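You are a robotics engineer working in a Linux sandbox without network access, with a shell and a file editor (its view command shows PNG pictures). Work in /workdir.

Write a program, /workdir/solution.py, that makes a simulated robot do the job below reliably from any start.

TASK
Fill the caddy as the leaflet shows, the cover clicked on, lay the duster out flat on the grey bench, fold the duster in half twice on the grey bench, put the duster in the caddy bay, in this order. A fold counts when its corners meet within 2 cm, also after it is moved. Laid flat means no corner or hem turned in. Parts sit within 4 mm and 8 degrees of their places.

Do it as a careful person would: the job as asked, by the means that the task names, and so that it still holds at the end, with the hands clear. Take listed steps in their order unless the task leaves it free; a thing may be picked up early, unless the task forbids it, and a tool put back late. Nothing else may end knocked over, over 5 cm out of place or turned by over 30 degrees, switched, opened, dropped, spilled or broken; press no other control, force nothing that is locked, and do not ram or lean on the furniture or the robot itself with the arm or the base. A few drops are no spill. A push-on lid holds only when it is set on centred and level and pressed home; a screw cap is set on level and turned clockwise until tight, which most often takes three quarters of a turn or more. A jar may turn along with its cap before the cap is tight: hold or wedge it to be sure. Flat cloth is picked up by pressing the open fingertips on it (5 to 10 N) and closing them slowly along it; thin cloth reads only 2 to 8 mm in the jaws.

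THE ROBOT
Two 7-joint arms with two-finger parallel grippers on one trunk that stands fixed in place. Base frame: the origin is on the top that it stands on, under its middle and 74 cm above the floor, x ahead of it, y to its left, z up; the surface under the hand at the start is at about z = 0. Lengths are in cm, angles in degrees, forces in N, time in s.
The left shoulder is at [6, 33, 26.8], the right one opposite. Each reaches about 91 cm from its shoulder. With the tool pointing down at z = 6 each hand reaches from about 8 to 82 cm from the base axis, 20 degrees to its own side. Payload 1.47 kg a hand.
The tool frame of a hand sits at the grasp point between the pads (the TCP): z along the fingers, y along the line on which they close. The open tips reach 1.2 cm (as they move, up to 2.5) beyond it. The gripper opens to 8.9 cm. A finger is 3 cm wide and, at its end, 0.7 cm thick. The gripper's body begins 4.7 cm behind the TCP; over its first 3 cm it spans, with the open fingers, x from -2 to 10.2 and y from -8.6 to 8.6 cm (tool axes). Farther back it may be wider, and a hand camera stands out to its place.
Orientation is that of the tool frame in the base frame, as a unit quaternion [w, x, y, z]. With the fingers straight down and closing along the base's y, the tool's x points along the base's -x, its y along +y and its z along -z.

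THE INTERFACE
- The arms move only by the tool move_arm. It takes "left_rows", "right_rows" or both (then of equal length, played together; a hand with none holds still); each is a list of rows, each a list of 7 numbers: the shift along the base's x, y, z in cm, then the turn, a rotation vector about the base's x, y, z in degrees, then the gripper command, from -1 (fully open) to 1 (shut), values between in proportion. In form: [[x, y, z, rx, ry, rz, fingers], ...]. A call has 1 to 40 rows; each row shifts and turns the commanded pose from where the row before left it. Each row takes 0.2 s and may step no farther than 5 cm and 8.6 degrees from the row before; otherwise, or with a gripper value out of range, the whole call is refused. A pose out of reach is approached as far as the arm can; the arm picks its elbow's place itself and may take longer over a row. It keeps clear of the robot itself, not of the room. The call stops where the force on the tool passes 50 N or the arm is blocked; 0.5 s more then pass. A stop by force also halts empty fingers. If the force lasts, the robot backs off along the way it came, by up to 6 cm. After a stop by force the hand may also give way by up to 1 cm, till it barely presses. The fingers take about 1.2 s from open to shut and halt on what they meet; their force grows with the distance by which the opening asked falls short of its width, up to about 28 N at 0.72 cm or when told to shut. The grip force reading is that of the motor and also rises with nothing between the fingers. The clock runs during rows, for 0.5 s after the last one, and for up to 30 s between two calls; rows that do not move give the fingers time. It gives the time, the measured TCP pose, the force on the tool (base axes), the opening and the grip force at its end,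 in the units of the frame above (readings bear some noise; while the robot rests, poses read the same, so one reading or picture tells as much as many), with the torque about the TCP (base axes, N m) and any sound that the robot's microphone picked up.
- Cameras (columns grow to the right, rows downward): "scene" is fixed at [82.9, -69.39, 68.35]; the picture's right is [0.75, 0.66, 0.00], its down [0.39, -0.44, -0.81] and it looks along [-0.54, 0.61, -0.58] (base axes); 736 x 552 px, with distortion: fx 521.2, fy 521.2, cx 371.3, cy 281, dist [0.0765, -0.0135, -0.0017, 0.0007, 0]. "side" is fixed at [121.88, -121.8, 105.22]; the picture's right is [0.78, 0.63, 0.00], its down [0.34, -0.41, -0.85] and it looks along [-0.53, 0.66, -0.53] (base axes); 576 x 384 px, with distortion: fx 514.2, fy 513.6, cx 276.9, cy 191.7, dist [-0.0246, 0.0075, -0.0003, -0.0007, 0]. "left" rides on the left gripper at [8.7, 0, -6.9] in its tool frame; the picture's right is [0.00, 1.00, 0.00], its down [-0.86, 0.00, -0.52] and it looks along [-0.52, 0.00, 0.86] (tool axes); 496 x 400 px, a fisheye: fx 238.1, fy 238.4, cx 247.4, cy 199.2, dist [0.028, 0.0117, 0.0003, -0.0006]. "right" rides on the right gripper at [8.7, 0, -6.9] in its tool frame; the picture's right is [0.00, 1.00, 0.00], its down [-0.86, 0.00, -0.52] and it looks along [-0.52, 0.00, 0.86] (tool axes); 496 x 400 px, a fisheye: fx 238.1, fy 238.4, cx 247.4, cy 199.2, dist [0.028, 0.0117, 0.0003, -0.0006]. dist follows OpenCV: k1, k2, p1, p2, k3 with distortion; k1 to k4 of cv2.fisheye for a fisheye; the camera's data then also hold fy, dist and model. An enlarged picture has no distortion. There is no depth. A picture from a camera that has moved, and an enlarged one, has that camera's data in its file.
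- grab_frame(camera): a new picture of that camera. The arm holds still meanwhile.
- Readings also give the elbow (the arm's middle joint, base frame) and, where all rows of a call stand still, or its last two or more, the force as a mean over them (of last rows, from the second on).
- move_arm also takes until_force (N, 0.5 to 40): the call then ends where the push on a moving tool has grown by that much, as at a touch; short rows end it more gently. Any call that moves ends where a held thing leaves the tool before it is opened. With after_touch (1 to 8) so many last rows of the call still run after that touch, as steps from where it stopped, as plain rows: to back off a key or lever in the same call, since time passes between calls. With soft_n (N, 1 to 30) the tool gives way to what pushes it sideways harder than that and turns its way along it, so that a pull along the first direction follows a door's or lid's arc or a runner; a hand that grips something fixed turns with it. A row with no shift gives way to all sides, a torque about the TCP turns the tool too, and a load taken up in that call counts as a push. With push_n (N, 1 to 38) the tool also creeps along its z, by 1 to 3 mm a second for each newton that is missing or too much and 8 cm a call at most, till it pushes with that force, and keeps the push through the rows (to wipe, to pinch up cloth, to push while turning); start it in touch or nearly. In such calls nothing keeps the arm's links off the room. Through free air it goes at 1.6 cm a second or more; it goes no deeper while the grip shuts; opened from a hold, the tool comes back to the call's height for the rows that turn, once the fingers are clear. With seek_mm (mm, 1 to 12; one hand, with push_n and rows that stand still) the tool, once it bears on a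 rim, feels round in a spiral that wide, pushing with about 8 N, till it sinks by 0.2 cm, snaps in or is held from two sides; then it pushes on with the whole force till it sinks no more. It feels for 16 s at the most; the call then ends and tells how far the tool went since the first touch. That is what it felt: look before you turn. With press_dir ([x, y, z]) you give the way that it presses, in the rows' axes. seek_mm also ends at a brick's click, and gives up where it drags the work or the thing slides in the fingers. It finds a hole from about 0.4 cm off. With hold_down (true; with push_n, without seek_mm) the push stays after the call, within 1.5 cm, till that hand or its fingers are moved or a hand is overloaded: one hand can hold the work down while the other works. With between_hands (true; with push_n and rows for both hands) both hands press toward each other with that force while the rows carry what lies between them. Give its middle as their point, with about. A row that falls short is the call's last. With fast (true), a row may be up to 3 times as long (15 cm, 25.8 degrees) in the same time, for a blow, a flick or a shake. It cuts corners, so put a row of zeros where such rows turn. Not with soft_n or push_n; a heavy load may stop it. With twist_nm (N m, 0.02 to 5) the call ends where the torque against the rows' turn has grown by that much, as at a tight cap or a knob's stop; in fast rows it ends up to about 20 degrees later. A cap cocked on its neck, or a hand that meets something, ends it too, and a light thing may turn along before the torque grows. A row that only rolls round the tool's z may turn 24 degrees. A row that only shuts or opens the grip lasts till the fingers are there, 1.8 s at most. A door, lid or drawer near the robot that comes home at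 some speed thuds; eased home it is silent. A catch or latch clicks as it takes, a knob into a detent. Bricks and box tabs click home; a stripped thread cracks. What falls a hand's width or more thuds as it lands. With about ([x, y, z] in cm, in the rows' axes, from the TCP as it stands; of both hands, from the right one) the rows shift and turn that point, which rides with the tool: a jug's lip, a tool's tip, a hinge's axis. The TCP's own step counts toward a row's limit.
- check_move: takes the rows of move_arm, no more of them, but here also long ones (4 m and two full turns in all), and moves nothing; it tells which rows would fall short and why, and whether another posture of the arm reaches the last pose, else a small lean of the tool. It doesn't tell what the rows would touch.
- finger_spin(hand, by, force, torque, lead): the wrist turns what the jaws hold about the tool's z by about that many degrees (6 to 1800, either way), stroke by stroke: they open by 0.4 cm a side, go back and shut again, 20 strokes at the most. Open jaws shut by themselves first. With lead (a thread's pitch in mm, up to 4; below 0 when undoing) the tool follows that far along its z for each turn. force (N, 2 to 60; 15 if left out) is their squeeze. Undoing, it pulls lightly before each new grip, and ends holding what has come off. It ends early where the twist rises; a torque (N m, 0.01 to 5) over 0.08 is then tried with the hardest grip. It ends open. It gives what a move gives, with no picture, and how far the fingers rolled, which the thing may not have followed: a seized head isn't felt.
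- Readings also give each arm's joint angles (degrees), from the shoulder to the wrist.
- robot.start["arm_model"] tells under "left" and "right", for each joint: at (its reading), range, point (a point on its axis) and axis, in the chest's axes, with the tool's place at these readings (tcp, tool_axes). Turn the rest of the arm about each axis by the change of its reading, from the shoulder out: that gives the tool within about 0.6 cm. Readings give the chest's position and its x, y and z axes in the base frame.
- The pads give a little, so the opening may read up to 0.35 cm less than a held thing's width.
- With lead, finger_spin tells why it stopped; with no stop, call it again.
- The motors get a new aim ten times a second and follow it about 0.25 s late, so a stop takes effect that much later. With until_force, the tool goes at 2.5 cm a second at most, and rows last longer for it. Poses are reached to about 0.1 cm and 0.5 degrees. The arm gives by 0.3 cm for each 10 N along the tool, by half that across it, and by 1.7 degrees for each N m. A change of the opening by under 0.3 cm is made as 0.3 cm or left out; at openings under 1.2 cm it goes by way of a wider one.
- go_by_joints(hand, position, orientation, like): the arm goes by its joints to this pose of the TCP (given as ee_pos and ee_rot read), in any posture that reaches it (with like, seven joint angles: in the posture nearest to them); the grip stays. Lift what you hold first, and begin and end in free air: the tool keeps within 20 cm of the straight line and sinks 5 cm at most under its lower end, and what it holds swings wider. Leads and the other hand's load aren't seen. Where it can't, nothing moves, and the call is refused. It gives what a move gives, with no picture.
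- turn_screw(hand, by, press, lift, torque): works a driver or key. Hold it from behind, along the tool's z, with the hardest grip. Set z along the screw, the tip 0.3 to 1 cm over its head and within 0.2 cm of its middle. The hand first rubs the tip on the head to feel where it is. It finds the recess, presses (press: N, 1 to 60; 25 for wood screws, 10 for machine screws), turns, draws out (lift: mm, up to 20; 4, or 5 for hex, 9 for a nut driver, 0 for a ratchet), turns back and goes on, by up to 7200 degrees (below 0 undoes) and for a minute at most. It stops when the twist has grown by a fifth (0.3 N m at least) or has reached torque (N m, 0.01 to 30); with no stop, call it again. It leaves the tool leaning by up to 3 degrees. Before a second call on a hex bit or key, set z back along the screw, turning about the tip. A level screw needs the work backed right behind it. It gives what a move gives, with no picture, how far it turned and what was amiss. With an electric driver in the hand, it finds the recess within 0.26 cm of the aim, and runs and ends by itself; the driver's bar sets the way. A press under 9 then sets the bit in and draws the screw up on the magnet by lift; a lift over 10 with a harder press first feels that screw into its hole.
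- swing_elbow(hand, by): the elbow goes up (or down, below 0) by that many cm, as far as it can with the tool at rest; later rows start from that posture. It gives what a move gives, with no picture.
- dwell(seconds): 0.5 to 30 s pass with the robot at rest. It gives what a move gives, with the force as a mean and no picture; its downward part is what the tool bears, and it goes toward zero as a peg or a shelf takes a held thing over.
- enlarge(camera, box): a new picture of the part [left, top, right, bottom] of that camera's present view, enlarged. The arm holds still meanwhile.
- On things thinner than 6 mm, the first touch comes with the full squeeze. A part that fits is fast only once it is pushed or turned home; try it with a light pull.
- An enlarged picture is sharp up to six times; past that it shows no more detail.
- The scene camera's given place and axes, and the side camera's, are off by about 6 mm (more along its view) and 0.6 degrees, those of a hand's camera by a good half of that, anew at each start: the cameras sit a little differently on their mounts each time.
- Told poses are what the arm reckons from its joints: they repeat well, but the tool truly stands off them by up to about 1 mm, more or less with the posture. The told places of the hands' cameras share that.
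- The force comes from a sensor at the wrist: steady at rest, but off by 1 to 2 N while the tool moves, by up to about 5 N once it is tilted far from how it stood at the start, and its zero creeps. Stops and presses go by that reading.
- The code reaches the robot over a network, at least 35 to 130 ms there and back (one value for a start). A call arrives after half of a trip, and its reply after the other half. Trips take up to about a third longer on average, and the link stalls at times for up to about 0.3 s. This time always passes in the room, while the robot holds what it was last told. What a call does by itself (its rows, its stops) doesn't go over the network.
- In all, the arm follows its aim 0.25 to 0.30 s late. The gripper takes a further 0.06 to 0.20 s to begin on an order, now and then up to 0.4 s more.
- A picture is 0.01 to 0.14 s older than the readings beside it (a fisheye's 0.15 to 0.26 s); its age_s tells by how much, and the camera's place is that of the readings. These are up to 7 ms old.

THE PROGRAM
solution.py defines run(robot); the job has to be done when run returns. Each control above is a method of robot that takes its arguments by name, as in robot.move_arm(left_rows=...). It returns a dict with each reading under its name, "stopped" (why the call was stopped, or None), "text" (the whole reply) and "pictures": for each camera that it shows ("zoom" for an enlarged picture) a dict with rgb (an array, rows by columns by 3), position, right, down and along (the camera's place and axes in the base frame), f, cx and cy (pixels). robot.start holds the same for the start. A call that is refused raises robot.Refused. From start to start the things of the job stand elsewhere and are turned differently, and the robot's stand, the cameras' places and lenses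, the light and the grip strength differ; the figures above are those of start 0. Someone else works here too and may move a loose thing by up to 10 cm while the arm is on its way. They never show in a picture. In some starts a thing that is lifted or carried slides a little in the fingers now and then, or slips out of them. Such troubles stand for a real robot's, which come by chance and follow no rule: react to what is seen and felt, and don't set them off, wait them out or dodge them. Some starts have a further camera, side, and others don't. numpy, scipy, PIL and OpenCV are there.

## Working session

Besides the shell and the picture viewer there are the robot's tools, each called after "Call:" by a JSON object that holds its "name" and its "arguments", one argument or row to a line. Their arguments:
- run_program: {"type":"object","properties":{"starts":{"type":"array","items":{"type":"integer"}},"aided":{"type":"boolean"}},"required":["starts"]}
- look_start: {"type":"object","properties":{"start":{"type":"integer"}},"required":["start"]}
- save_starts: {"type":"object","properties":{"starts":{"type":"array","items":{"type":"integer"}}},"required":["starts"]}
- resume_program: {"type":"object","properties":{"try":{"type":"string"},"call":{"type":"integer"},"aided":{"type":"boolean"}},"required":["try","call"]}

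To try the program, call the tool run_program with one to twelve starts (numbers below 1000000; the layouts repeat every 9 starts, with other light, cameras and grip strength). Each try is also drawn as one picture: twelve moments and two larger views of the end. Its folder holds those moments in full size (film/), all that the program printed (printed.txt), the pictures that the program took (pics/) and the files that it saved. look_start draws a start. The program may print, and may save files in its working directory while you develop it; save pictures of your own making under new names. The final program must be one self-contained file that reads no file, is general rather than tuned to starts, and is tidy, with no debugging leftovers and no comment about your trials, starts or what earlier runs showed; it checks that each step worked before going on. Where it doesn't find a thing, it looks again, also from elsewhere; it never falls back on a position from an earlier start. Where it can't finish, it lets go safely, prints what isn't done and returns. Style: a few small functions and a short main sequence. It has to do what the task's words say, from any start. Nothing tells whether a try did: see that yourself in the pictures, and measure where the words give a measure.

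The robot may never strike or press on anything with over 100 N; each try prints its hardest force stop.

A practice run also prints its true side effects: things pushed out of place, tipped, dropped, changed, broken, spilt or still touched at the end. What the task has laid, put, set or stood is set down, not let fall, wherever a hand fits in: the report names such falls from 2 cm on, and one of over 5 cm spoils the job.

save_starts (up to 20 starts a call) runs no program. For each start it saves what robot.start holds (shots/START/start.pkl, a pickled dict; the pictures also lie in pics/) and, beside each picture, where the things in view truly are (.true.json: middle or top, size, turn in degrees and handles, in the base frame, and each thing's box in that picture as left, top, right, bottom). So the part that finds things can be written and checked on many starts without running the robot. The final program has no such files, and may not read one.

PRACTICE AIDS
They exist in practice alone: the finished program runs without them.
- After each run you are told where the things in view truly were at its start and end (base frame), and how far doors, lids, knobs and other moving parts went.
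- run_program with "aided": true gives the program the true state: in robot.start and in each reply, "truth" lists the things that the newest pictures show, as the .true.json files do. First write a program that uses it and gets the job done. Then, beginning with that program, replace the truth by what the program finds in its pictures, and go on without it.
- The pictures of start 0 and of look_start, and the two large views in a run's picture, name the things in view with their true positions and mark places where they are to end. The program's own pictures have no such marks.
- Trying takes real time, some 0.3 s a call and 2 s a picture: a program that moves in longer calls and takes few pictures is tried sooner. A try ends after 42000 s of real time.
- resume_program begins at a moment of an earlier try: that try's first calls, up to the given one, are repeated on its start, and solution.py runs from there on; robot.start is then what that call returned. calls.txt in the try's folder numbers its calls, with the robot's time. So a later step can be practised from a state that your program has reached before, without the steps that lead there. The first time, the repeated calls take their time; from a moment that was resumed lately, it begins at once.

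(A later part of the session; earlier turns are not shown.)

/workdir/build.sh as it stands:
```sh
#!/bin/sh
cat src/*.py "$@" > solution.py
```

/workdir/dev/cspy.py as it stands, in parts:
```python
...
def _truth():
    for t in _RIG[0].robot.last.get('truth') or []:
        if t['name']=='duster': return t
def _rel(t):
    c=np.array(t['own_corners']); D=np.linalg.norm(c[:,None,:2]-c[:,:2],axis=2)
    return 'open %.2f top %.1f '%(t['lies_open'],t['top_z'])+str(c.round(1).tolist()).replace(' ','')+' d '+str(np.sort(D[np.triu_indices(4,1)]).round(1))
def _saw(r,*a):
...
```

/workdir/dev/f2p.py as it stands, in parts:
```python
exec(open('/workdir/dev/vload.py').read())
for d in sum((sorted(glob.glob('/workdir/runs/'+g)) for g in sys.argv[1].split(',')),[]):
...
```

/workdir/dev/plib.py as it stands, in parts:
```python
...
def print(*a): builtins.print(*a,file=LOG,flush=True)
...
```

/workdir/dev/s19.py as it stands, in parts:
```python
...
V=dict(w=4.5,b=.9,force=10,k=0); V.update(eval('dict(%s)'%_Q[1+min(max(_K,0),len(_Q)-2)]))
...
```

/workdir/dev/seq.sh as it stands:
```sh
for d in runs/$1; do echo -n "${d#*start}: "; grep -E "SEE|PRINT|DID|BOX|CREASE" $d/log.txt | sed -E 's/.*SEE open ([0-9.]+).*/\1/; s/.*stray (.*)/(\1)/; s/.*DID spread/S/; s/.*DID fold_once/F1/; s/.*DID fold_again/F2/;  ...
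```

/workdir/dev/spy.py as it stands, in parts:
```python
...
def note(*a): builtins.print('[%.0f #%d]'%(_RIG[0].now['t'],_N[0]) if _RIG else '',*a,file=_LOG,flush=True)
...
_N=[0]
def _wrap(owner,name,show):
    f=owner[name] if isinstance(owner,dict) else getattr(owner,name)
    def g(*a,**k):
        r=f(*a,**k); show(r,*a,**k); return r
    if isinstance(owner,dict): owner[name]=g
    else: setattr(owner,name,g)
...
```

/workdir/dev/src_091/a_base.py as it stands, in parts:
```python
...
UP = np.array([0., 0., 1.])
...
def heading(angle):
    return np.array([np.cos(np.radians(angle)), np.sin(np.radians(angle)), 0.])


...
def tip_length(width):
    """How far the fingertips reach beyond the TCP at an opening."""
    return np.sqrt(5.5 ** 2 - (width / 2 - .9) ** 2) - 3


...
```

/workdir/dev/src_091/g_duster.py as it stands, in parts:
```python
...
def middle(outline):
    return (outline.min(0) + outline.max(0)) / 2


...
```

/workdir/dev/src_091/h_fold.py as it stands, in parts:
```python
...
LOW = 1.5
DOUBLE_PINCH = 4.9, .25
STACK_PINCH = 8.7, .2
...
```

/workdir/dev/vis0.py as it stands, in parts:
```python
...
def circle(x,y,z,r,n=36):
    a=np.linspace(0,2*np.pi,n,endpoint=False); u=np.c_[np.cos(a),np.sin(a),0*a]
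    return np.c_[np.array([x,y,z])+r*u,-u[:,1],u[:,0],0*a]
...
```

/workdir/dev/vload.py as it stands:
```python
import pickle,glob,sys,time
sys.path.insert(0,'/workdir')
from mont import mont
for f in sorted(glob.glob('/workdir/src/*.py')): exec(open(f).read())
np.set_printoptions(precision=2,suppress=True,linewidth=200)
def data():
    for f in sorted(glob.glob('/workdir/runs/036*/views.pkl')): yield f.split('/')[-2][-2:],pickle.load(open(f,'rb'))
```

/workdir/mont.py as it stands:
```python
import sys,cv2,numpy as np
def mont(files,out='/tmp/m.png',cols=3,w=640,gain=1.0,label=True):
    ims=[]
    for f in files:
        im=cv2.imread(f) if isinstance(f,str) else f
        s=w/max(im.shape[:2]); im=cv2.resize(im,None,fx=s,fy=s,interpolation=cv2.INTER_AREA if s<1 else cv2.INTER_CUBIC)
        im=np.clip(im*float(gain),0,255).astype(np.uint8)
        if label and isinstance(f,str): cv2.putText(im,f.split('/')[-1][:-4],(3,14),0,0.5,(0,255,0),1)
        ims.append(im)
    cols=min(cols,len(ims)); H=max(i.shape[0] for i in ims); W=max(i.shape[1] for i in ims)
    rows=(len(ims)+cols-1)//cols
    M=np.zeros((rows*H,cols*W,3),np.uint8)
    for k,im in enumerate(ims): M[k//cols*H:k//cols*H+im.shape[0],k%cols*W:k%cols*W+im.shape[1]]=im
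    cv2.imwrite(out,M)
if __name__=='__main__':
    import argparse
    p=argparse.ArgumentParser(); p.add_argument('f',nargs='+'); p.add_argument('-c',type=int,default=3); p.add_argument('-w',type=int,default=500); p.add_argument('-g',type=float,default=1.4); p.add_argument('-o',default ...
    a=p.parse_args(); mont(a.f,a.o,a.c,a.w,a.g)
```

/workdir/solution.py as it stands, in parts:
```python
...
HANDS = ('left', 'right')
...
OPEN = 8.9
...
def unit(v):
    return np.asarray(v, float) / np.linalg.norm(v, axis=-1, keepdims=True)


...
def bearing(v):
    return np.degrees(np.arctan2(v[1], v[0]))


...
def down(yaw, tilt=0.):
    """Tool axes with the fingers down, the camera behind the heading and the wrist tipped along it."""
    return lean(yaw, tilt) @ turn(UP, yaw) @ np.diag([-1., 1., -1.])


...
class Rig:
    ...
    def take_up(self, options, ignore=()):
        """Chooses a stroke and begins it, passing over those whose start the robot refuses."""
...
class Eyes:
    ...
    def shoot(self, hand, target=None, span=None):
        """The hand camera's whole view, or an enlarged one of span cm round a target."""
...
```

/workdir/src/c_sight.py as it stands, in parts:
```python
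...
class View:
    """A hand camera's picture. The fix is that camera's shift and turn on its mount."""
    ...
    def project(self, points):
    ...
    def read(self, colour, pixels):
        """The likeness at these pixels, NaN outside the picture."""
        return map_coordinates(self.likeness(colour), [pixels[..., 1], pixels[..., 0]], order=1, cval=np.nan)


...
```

View /tmp/m.png

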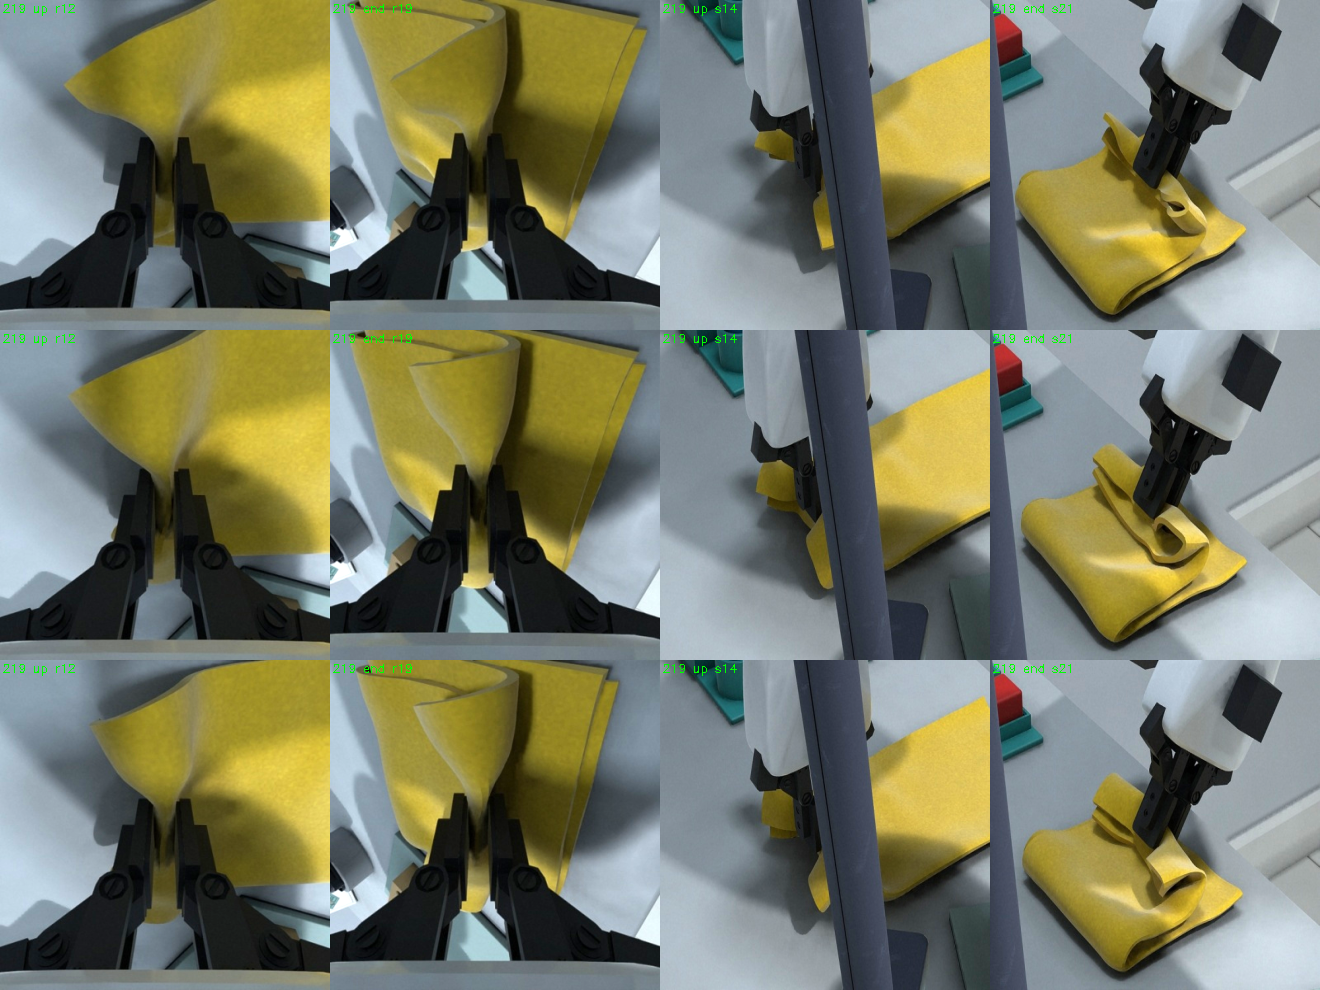

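```bash
cd /workdir; sed -i 's/^DOUBLE_PINCH = 4.9, .25/DOUBLE_PINCH = 4.9, .38/' src/h_fold.py; sh dev/seq.sh '069_start2[01]*'; cat dev/pw.py | head -20; ls dev
```

```text
201: 0.29 (11.9) S 0.73 (inf) S 0.98 (0.7) F1 0.50 (0.6) F2 0.27 (0.7) c.020 0.27 (0.9) c.023 C 0.26 (1.2) c.040 
202: 0.29 (12.0) S 0.89 (2.1) S 0.91 (1.0) S 1.00 (0.3) F1 0.51 (0.7) F2 0.26 (0.8) c.014 0.26 (0.9) c.014 C 0.25 (1.1) c.019 
203: [it slipped out] [it slipped out] 0.29 (12.3) S 0.73 (2.4) S 0.81 (2.7) S 1.00 (0.5) F1 0.51 (1.0) F2 0.27 (0.8) c.012 0.27 (1.0) c.011 C 0.26 (1.5) c.030 
204: 0.29 (11.6) S 0.74 (6.5) S 0.80 (4.2) S 1.00 (0.6) F1 0.52 (1.3) [the pinch miss] 0.51 (0.7) F2 0.27 (0.9) c.013 0.27 (1.1) c.013 C 0.25 (1.8) c.029 
205: 0.29 (12.3) S 0.78 (3.9) S 1.00 (0.6) F1 0.51 (0.7) F2 0.28 (1.1) c.023 0.27 (1.0) c.016 C 0.25 (0.6) c.017 
206: [the caddy has ] 0.29 (12.4) S 0.56 (2.8) S 0.48 (3.2) S 0.93 (2.4) S 0.99 (0.6) F1 0.51 (0.9) F2 0.27 (0.7) c.020 0.26 (0.8) c.016 C 0.25 (1.3) c.025 
207: 0.29 (12.0) S 0.74 (2.6) S 0.80 (2.5) S 1.00 (0.4) F1 0.52 (1.0) [the pinch miss] 0.50 (0.7) F2 0.27 (0.9) c.014 0.27 (1.0) c.014 C 0.26 (0.9) c.016 
208: 0.29 (12.4) S 0.78 (1.8) S 0.92 (1.4) S 1.00 (0.8) F1 0.52 (0.9) [the pinch miss] 0.50 (0.8) [the pinch miss] 0.49 (0.8) C 0.29 (3.6) S 0.37 (12.9) S 0.62 (7.7) S 0.98 (0.8) S 1.00 (0.5) F1 0.51 (0.6) F2 0.26 (0.7) c.015 [no safe way fo] 0.26 (0.9) c.015 C 0.25 (1.2) c.025 
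209: 0.29 (12.3) S 0.49 (5.9) S 0.96 (2.6) S 0.99 (1.3) S 1.00 (0.4) F1 0.51 (0.8) [the pinch miss] 0.50 (0.8) [the pinch miss] 0.49 (0.9) C 0.34 (4.5) S 0.31 (1.9) S 0.30 (2.5) S 0.31 (2.6) C 
210: [the eraser has] [the eraser nee] 0.29 (11.6) S 0.53 (5.9) S 0.64 (3.9) S 0.99 (1.1) S 0.99 (0.4) F1 0.51 (0.7) F2 0.32 (3.3) c.345 0.32 (3.3) c.346 C 0.35 (18.8) S 0.37 (inf) S 0.41 (inf) S 0.47 (20.5) S 0.47 (5.8) S 
211: 0.29 (11.6) S 0.82 (5.5) S 1.00 (0.5) F1 0.51 (0.9) F2 0.33 (2.7) c.371 0.33 (3.0) c.392 C 0.44 (2.2) S 0.56 (13.6) S 0.65 (3.7) S 1.00 (0.4) F1 0.50 (1.2) F2 0.27 (0.6) c.015 0.26 (0.8) c.018 C 0.26 (1.1) c.032 
212: [it slipped out] [the eraser has] [the eraser has] [the eraser has] [the eraser has] [the eraser has] [the eraser has] [the eraser nee] [the eraser is ] 0.29 (11.6) S 0.76 (3.3) S 0.93 (3.3) S 1.00 (0.6) F1 0.51 (0.8) F2 0.27 (1.0) c.030 0.27 (1.0) c.026 C 0.25 (0.9) c.015 
# pinch widths of fold 2, with the hems' true offsets and the hold
import sys,glob,pickle,numpy as np
for d in sorted(sum((glob.glob('runs/'+g) for g in sys.argv[1:]),[])):
    try: E=pickle.load(open(d+'/events.pkl','rb'))
    except Exception: continue
    for e in E:
        if e['kind']=='pinch' and e['layers']==2 and e['truth']:
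            (h,P),=e['stroke'].items(); tip=lambda w:w[0]+(np.sqrt(5.5**2-(w[2]/2-.9)**2)-3)*w[1][:,2]
            a=(tip(P[3])-tip(P[2]))*(1,1,0); a/=np.linalg.norm(a); c=np.array(e['truth']['own_corners']); o=np.argsort(c@a)[:2]; o=o[np.argsort(c[o,2])]
            b=np.cross(a,[0,0,1.]); t=tip(P[2])
            print(d[5:8],d[14:],h[0],'w%.2f'%e['w'][h],'tilt %3.0f %3.0f'%(np.degrees(np.arcsin(P[2][1][:,2]@b)),np.degrees(np.arcsin(P[7][1][:,2]@b))),'cam %2.0f'%(P[2][1][:,0]@b),'ahead',a[:2].round(1),'corners',[(round((c[k]-t)@a,1).item(),round((c[k]-t)@b,1).item()) for k in o],'at',t[:2].round(0))
c3.py
cspy.py
cv.py
dry10.py
dry11.py
dry9.py
e1.py
e10.py
e11.py
e12.py
e13.py
e14.py
e15.py
e16.py
e17.py
e18.py
e19.py
e2.py
e20.py
e21.py
e3.py
e4.py
e5.py
e6.py
e7.py
e8.py
e9.py
er.py
ev.py
ev2.py
ev3.py
ev4.py
ev5.py
ev6.py
ev7.py
ev8.py
ev9.py
f1v.py
f2p.py
f_parts_v1.py.txt
fe.py
h9.py
h_fold_v1.py.txt
kin.py
lib0.py
mock.py
p1.py
p2.py
p3.py
p4.py
p5.py
p6.py
pl.py
pl2.py
plib.py
pv.py
pw.py
pw2.py
s1.py
s10.py
s11.py
s12.py
s13.py
s14.py
s15.py
s16.py
s17.py
s18.py
s19.py
s2.py
s20.py
s3.py
s5.py
s6.py
s7.py
s8.py
s9.py
seq.sh
sh.sh
sim.py
sn.sh
spy.py
src_055
src_056
src_058
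src_059
src_069
src_091
sv.py
vis0.py
vload.py
```

```bash
cd /workdir && cat > dev/seev.py <<'EOF'
# python3 dev/seev.py GLOBS FROMCALL [cols w] : top views at each look at the duster, with true corners and the next pinches
exec(open('/workdir/dev/vload.py').read())
ims=[]
for d in sum((sorted(glob.glob('/workdir/runs/'+g)) for g in sys.argv[1].split(',')),[]):
  D=pickle.load(open(d+'/views.pkl','rb')); E=pickle.load(open(d+'/events.pkl','rb'))
  lo,hi=(list(map(int,sys.argv[2].split('-')))+[9999])[:2]
  for i,v in enumerate(D):
    if 'outline' not in v or not lo<=v['n']<=hi: continue
    w=min(D[i-2:i+1],key=lambda v:v['pic']['along'][2]); V=View(w['pic'],w['hand'],w['fix']); c=middle(v['outline']); H=23; s=.12
    G=c+.8*UP-np.arange(-H,H,s)[:,None,None]*heading(0)-np.arange(-H,H,s)[None,:,None]*heading(90); P=V.project(G).astype(np.float32)
    im=np.clip(cv2.remap(V.rgb,P[...,0],P[...,1],cv2.INTER_CUBIC)[...,::-1]*(135/np.median(V.rgb)),0,255).astype(np.uint8).copy()
    px=lambda q:(int((H-(q-c)[1])/s),int((H-(q-c)[0])/s)); txt=''
    for t in v['truth'] or []:
        if t['name']=='duster':
            txt=' %.2f'%t['lies_open']
            for k,q in enumerate(t['own_corners']): cv2.circle(im,px(np.array(q)),3,(0,0,255),-1); cv2.putText(im,'%d:%.1f'%(k,q[2]),px(np.array(q)),0,.45,(200,0,0),1)
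    e=next((e for e in E if e['n']>v['n']),None)
    if e and e['kind']=='pinch':
        for h,p in e['stroke'].items():
            t=p[2][0]+tip_length(p[2][2])*p[2][1][:,2]; y=p[2][1][:,1]*p[2][2]/2; cv2.line(im,px(t-y),px(t+y),(255,0,255),2); txt+=' %s%.1f'%(h[0],e['w'][h])
    cv2.putText(im,d[-3:]+' #%d'%v['n']+txt,(5,15),0,.5,(0,255,0)); ims.append(im)
mont(ims,cols=min(len(ims),int(sys.argv[3]) if len(sys.argv)>3 else 5),w=int(sys.argv[4]) if len(sys.argv)>4 else 300)
EOF
python3 dev/seev.py 069_start209,069_start210,069_start208 415-720 6 270
```

```text
(no output)
```

View /tmp/m.png

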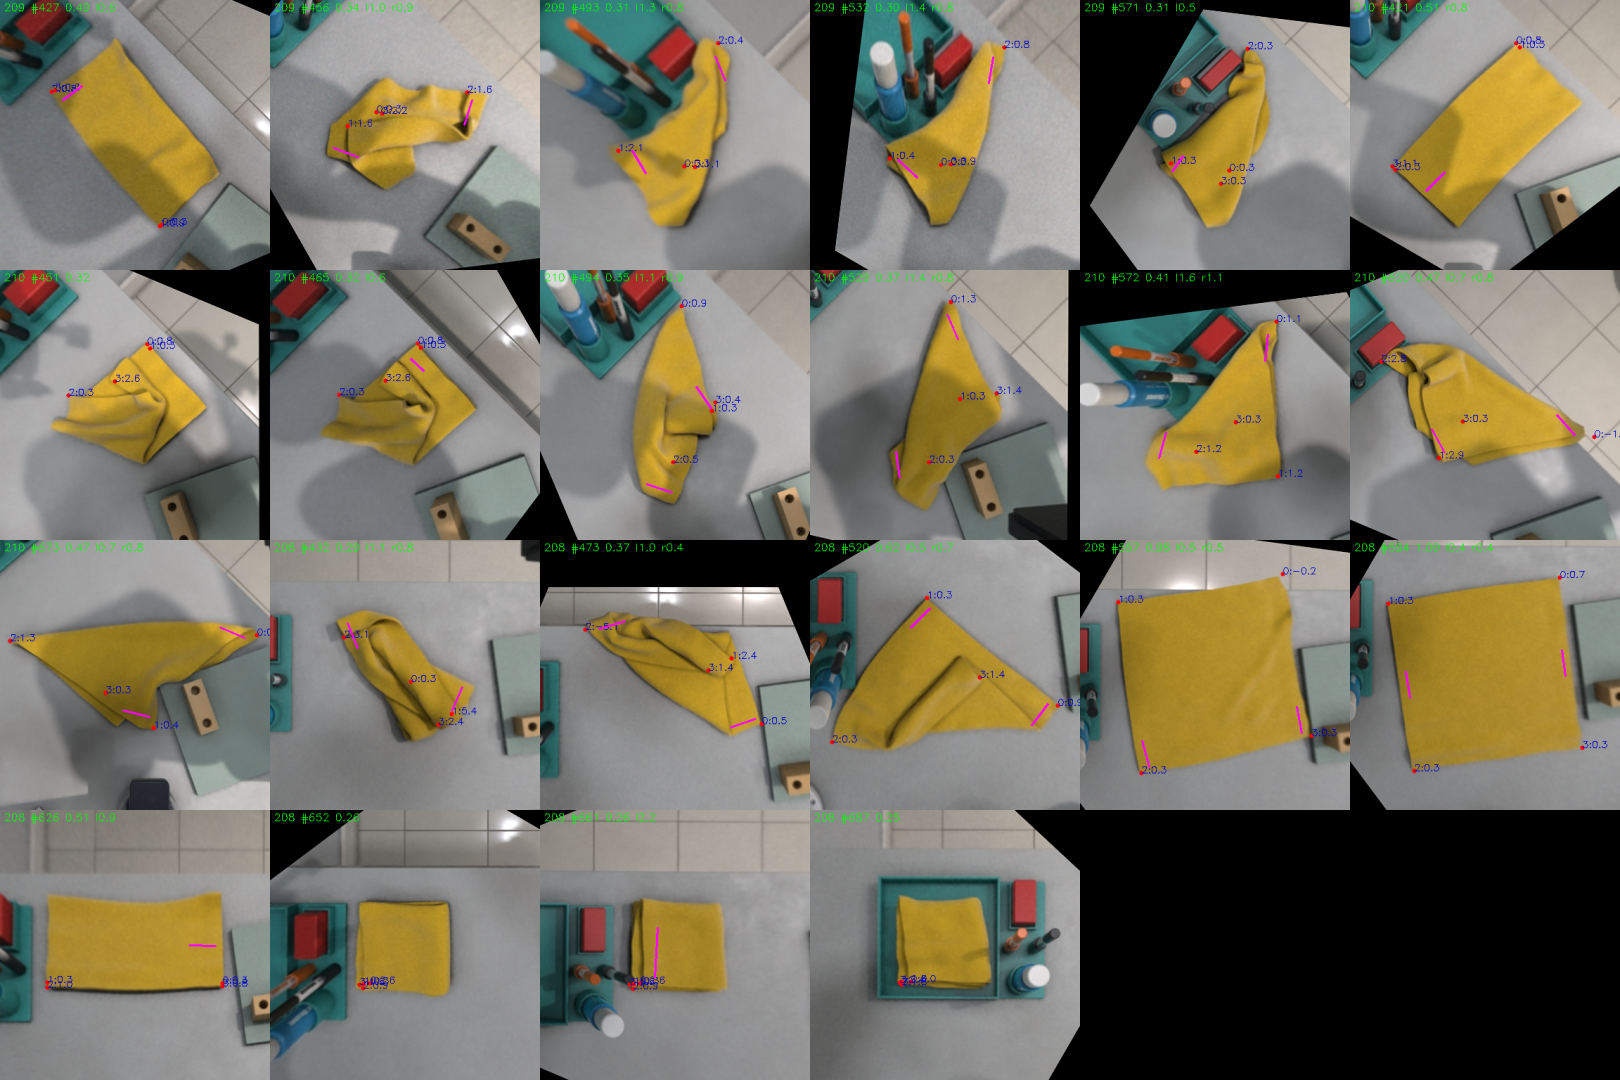

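```bash
cd /workdir && cat > dev/spw.py <<'EOF'
import sys,glob,pickle,numpy as np
R=[];H=[]
for d in sorted(sum((glob.glob('runs/'+g) for g in sys.argv[1:]),[])):
    try: E=pickle.load(open(d+'/events.pkl','rb'))
    except Exception: continue
    for i,e in enumerate(E):
        if e['kind']=='pinch' and e['layers']==1 and e['truth']:
            P=next(iter(e['stroke'].values())); see=next((x for x in E[i:] if x['kind']=='see'),None)
            if not see or not see['truth']: continue
            c=np.array(e['truth']['own_corners'])[:,:2]
            dd=[np.linalg.norm(c-p[2][0][:2],axis=1) for p in e['stroke'].values()]
            if len(e['stroke'])==2 and len(P)>20: R.append((e['truth']['lies_open'],see['truth']['lies_open'],min(e['w'].values()),max(e['w'].values()),sum(x.min()<5.5 for x in dd),(dd[0].argmin()-dd[1].argmin())%2,not any(x['kind']=='pinch' for x in E[:i])))
            elif len(e['stroke'])==1: H.append((d[5:],P[2][2],*e['w'].values(),e['truth']['lies_open'],see['truth']['lies_open']))
R=np.array(R); print(len(R))
for name,m in (('first',R[:,6]>0),('later<.5',(R[:,6]==0)&(R[:,0]<.5)),('later<.7',(R[:,6]==0)&(R[:,0]<.7)&(R[:,0]>=.5)),('>.7',R[:,0]>=.7)):
    for lo,hi in ((0,.62),(.62,.8),(.8,1.05),(1.05,9)):
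        k=m&(R[:,3]>=lo)&(R[:,3]<hi)
        if k.any(): print(name,lo,hi,'n',k.sum(),'before %.2f after %.2f'%(R[k,0].mean(),R[k,1].mean()),'true corners %.1f adjacent %.1f'%(R[k,4].mean(),R[k,5].mean()))
for h in H: print(*h)
EOF
python3 dev/spw.py '05[5-9]*' '06[0-3]*' '069*' '092*'
```

```text
545
first 0.62 0.8 n 3 before 0.29 after 0.77 true corners 2.0 adjacent 1.0
first 0.8 1.05 n 79 before 0.29 after 0.74 true corners 2.0 adjacent 1.0
first 1.05 9 n 46 before 0.29 after 0.74 true corners 2.0 adjacent 1.0
later<.5 0 0.62 n 8 before 0.44 after 0.84 true corners 2.0 adjacent 0.9
later<.5 0.62 0.8 n 20 before 0.39 after 0.60 true corners 1.6 adjacent 0.7
later<.5 0.8 1.05 n 48 before 0.37 after 0.52 true corners 1.5 adjacent 0.7
later<.5 1.05 9 n 45 before 0.32 after 0.39 true corners 1.4 adjacent 0.6
later<.7 0 0.62 n 23 before 0.62 after 0.92 true corners 2.0 adjacent 0.8
later<.7 0.62 0.8 n 27 before 0.60 after 0.86 true corners 2.0 adjacent 0.7
later<.7 0.8 1.05 n 16 before 0.59 after 0.65 true corners 1.7 adjacent 0.8
later<.7 1.05 9 n 12 before 0.59 after 0.61 true corners 1.8 adjacent 0.8
>.7 0 0.62 n 136 before 0.88 after 0.93 true corners 2.0 adjacent 1.0
>.7 0.62 0.8 n 41 before 0.83 after 0.91 true corners 2.0 adjacent 1.0
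>.7 0.8 1.05 n 24 before 0.78 after 0.88 true corners 2.0 adjacent 1.0
>.7 1.05 9 n 17 before 0.78 after 0.86 true corners 2.0 adjacent 1.0
056_start105 3.0 0.49 0.43 0.33
056_start106 3.0 0.6 0.19 0.31
056_start107 3.0 4.51 0.23 0.25
056_start107 3.5 0.91 0.25 0.22
056_start108 4.0 0.81 0.24 0.33
056_start109 3.0 0.76 0.22 0.29
056_start110 3.0 0.44 0.21 0.36
056_start112 4.0 1.11 0.22 0.25
056_start113 3.0 0.77 0.2 0.25
056_start114 3.0 0.92 0.21 0.41
056_start115 4.0 1.43 0.24 0.26
056_start116 3.0 0.96 0.47 0.31
057_start126 3.0 0.44 0.47 0.37
057_start126 3.5 0.69 0.25 0.3
058_start129 3.0 0.4 0.44 0.52
058_start129 3.0 0.4 0.49 0.31
058_start138 3.0 0.6 0.48 0.27
058_start139 3.0 0.81 0.27 0.32
060_start154 3.0 0.57 0.51 0.42
060_start156 3.0 0.72 0.29 0.33
060_start156 3.0 4.48 0.33 0.33
060_start156 3.5 0.36 0.33 0.33
060_start156 3.0 0.8 0.33 0.41
060_start156 3.0 0.8 0.48 0.32
060_start156 3.0 0.68 0.32 0.46
060_start162 3.0 0.39 0.52 0.36
060_start162 3.0 0.47 0.52 0.29
061_start165 4.5 0.38 0.51 0.29
061_start165 3.0 0.56 0.26 0.36
061_start166 3.0 0.56 0.28 0.37
061_start166 3.0 0.82 0.24 0.24
061_start167 3.0 0.73 0.27 0.28
061_start167 3.0 0.59 0.26 0.26
061_start168 3.0 0.43 0.27 0.28
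061_start168 3.0 0.67 0.25 0.26
061_start168 3.0 0.65 0.66 0.31
061_start169 3.0 0.65 0.26 0.33
061_start169 3.0 4.5 0.28 0.28
061_start169 3.5 0.59 0.28 0.39
061_start169 3.0 0.4 0.53 0.34
061_start170 3.0 0.82 0.49 0.37
061_start170 3.0 0.65 0.26 0.33
061_start171 3.0 0.44 0.25 0.3
061_start171 3.0 0.64 0.27 0.31
061_start172 3.0 0.47 0.27 0.35
061_start172 3.0 0.4 0.25 0.25
061_start172 3.5 0.47 0.25 0.32
061_start172 3.0 0.68 0.53 0.28
061_start173 3.0 0.39 0.52 0.38
061_start173 3.0 0.39 0.26 0.31
061_start174 3.0 0.49 0.27 0.36
061_start174 3.0 0.68 0.52 0.33
061_start174 3.0 0.84 0.51 0.27
061_start174 3.5 0.84 0.27 0.31
061_start175 3.0 0.33 0.26 0.3
061_start175 3.0 0.89 0.26 0.25
061_start176 3.0 1.0 0.26 0.27
069_start208 4.0 0.69 0.49 0.29
069_start209 4.0 0.59 0.49 0.34
069_start210 3.0 0.56 0.32 0.35
069_start211 3.0 0.8 0.33 0.44
```

```bash
cd /workdir && cat > dev/s21.py <<'EOF'

# ---- study: close-ups of the loose corner after the pat and after the nudge
_CU=[]
def closeups(rig,tag,corners,looks):
    eyes=_EYES[0]; out=unit(corners[0]-corners[1]); target=corners[0]+.15*(corners[2]-corners[0])+1.5*UP
    for off,tilt0 in looks:
        opts=[]
        for hand,dy,tilt in product(HANDS,(0,-15,15,-30,30),(-25,-10,5,19)):
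            axes=down(bearing(-out)+off+dy,tilt); p=target-axes@((8.7,0,-6.9)+32*np.array([-.33,0,.945]))
            opts.append((abs(dy)/15+abs(tilt-tilt0)/10,{hand:[(p,axes,OPEN)]},hand,dy,tilt))
        try: _,_,hand,dy,tilt=rig.take_up(opts)
        except Setback: note('no closeup',off); continue
        v=eyes.shoot(hand,target,16); _VIEWS.pop()
        _CU.append(dict(tag=tag,n=_N[0],hand=hand,pic=v.picture,fix=v.fix.copy(),truth=_truth(),corners=corners,off=off+dy,tilt=tilt)); pickle.dump(_CU,open('closeups.pkl','wb'))
_wrap(globals(),'pat',lambda r,rig,corners:closeups(rig,'pat',corners,[(0,-25),(0,5),(45,-10),(90,5)]))
_wrap(globals(),'nudge',lambda r,rig,eyes,corners:closeups(rig,'bay',corners,[(45,5),(225,19)]))
EOF
./build.sh dev/spy.py dev/cspy.py dev/s21.py; python3 -c "import ast;ast.parse(open('/workdir/solution.py').read())"
```

```text
(no output)
```

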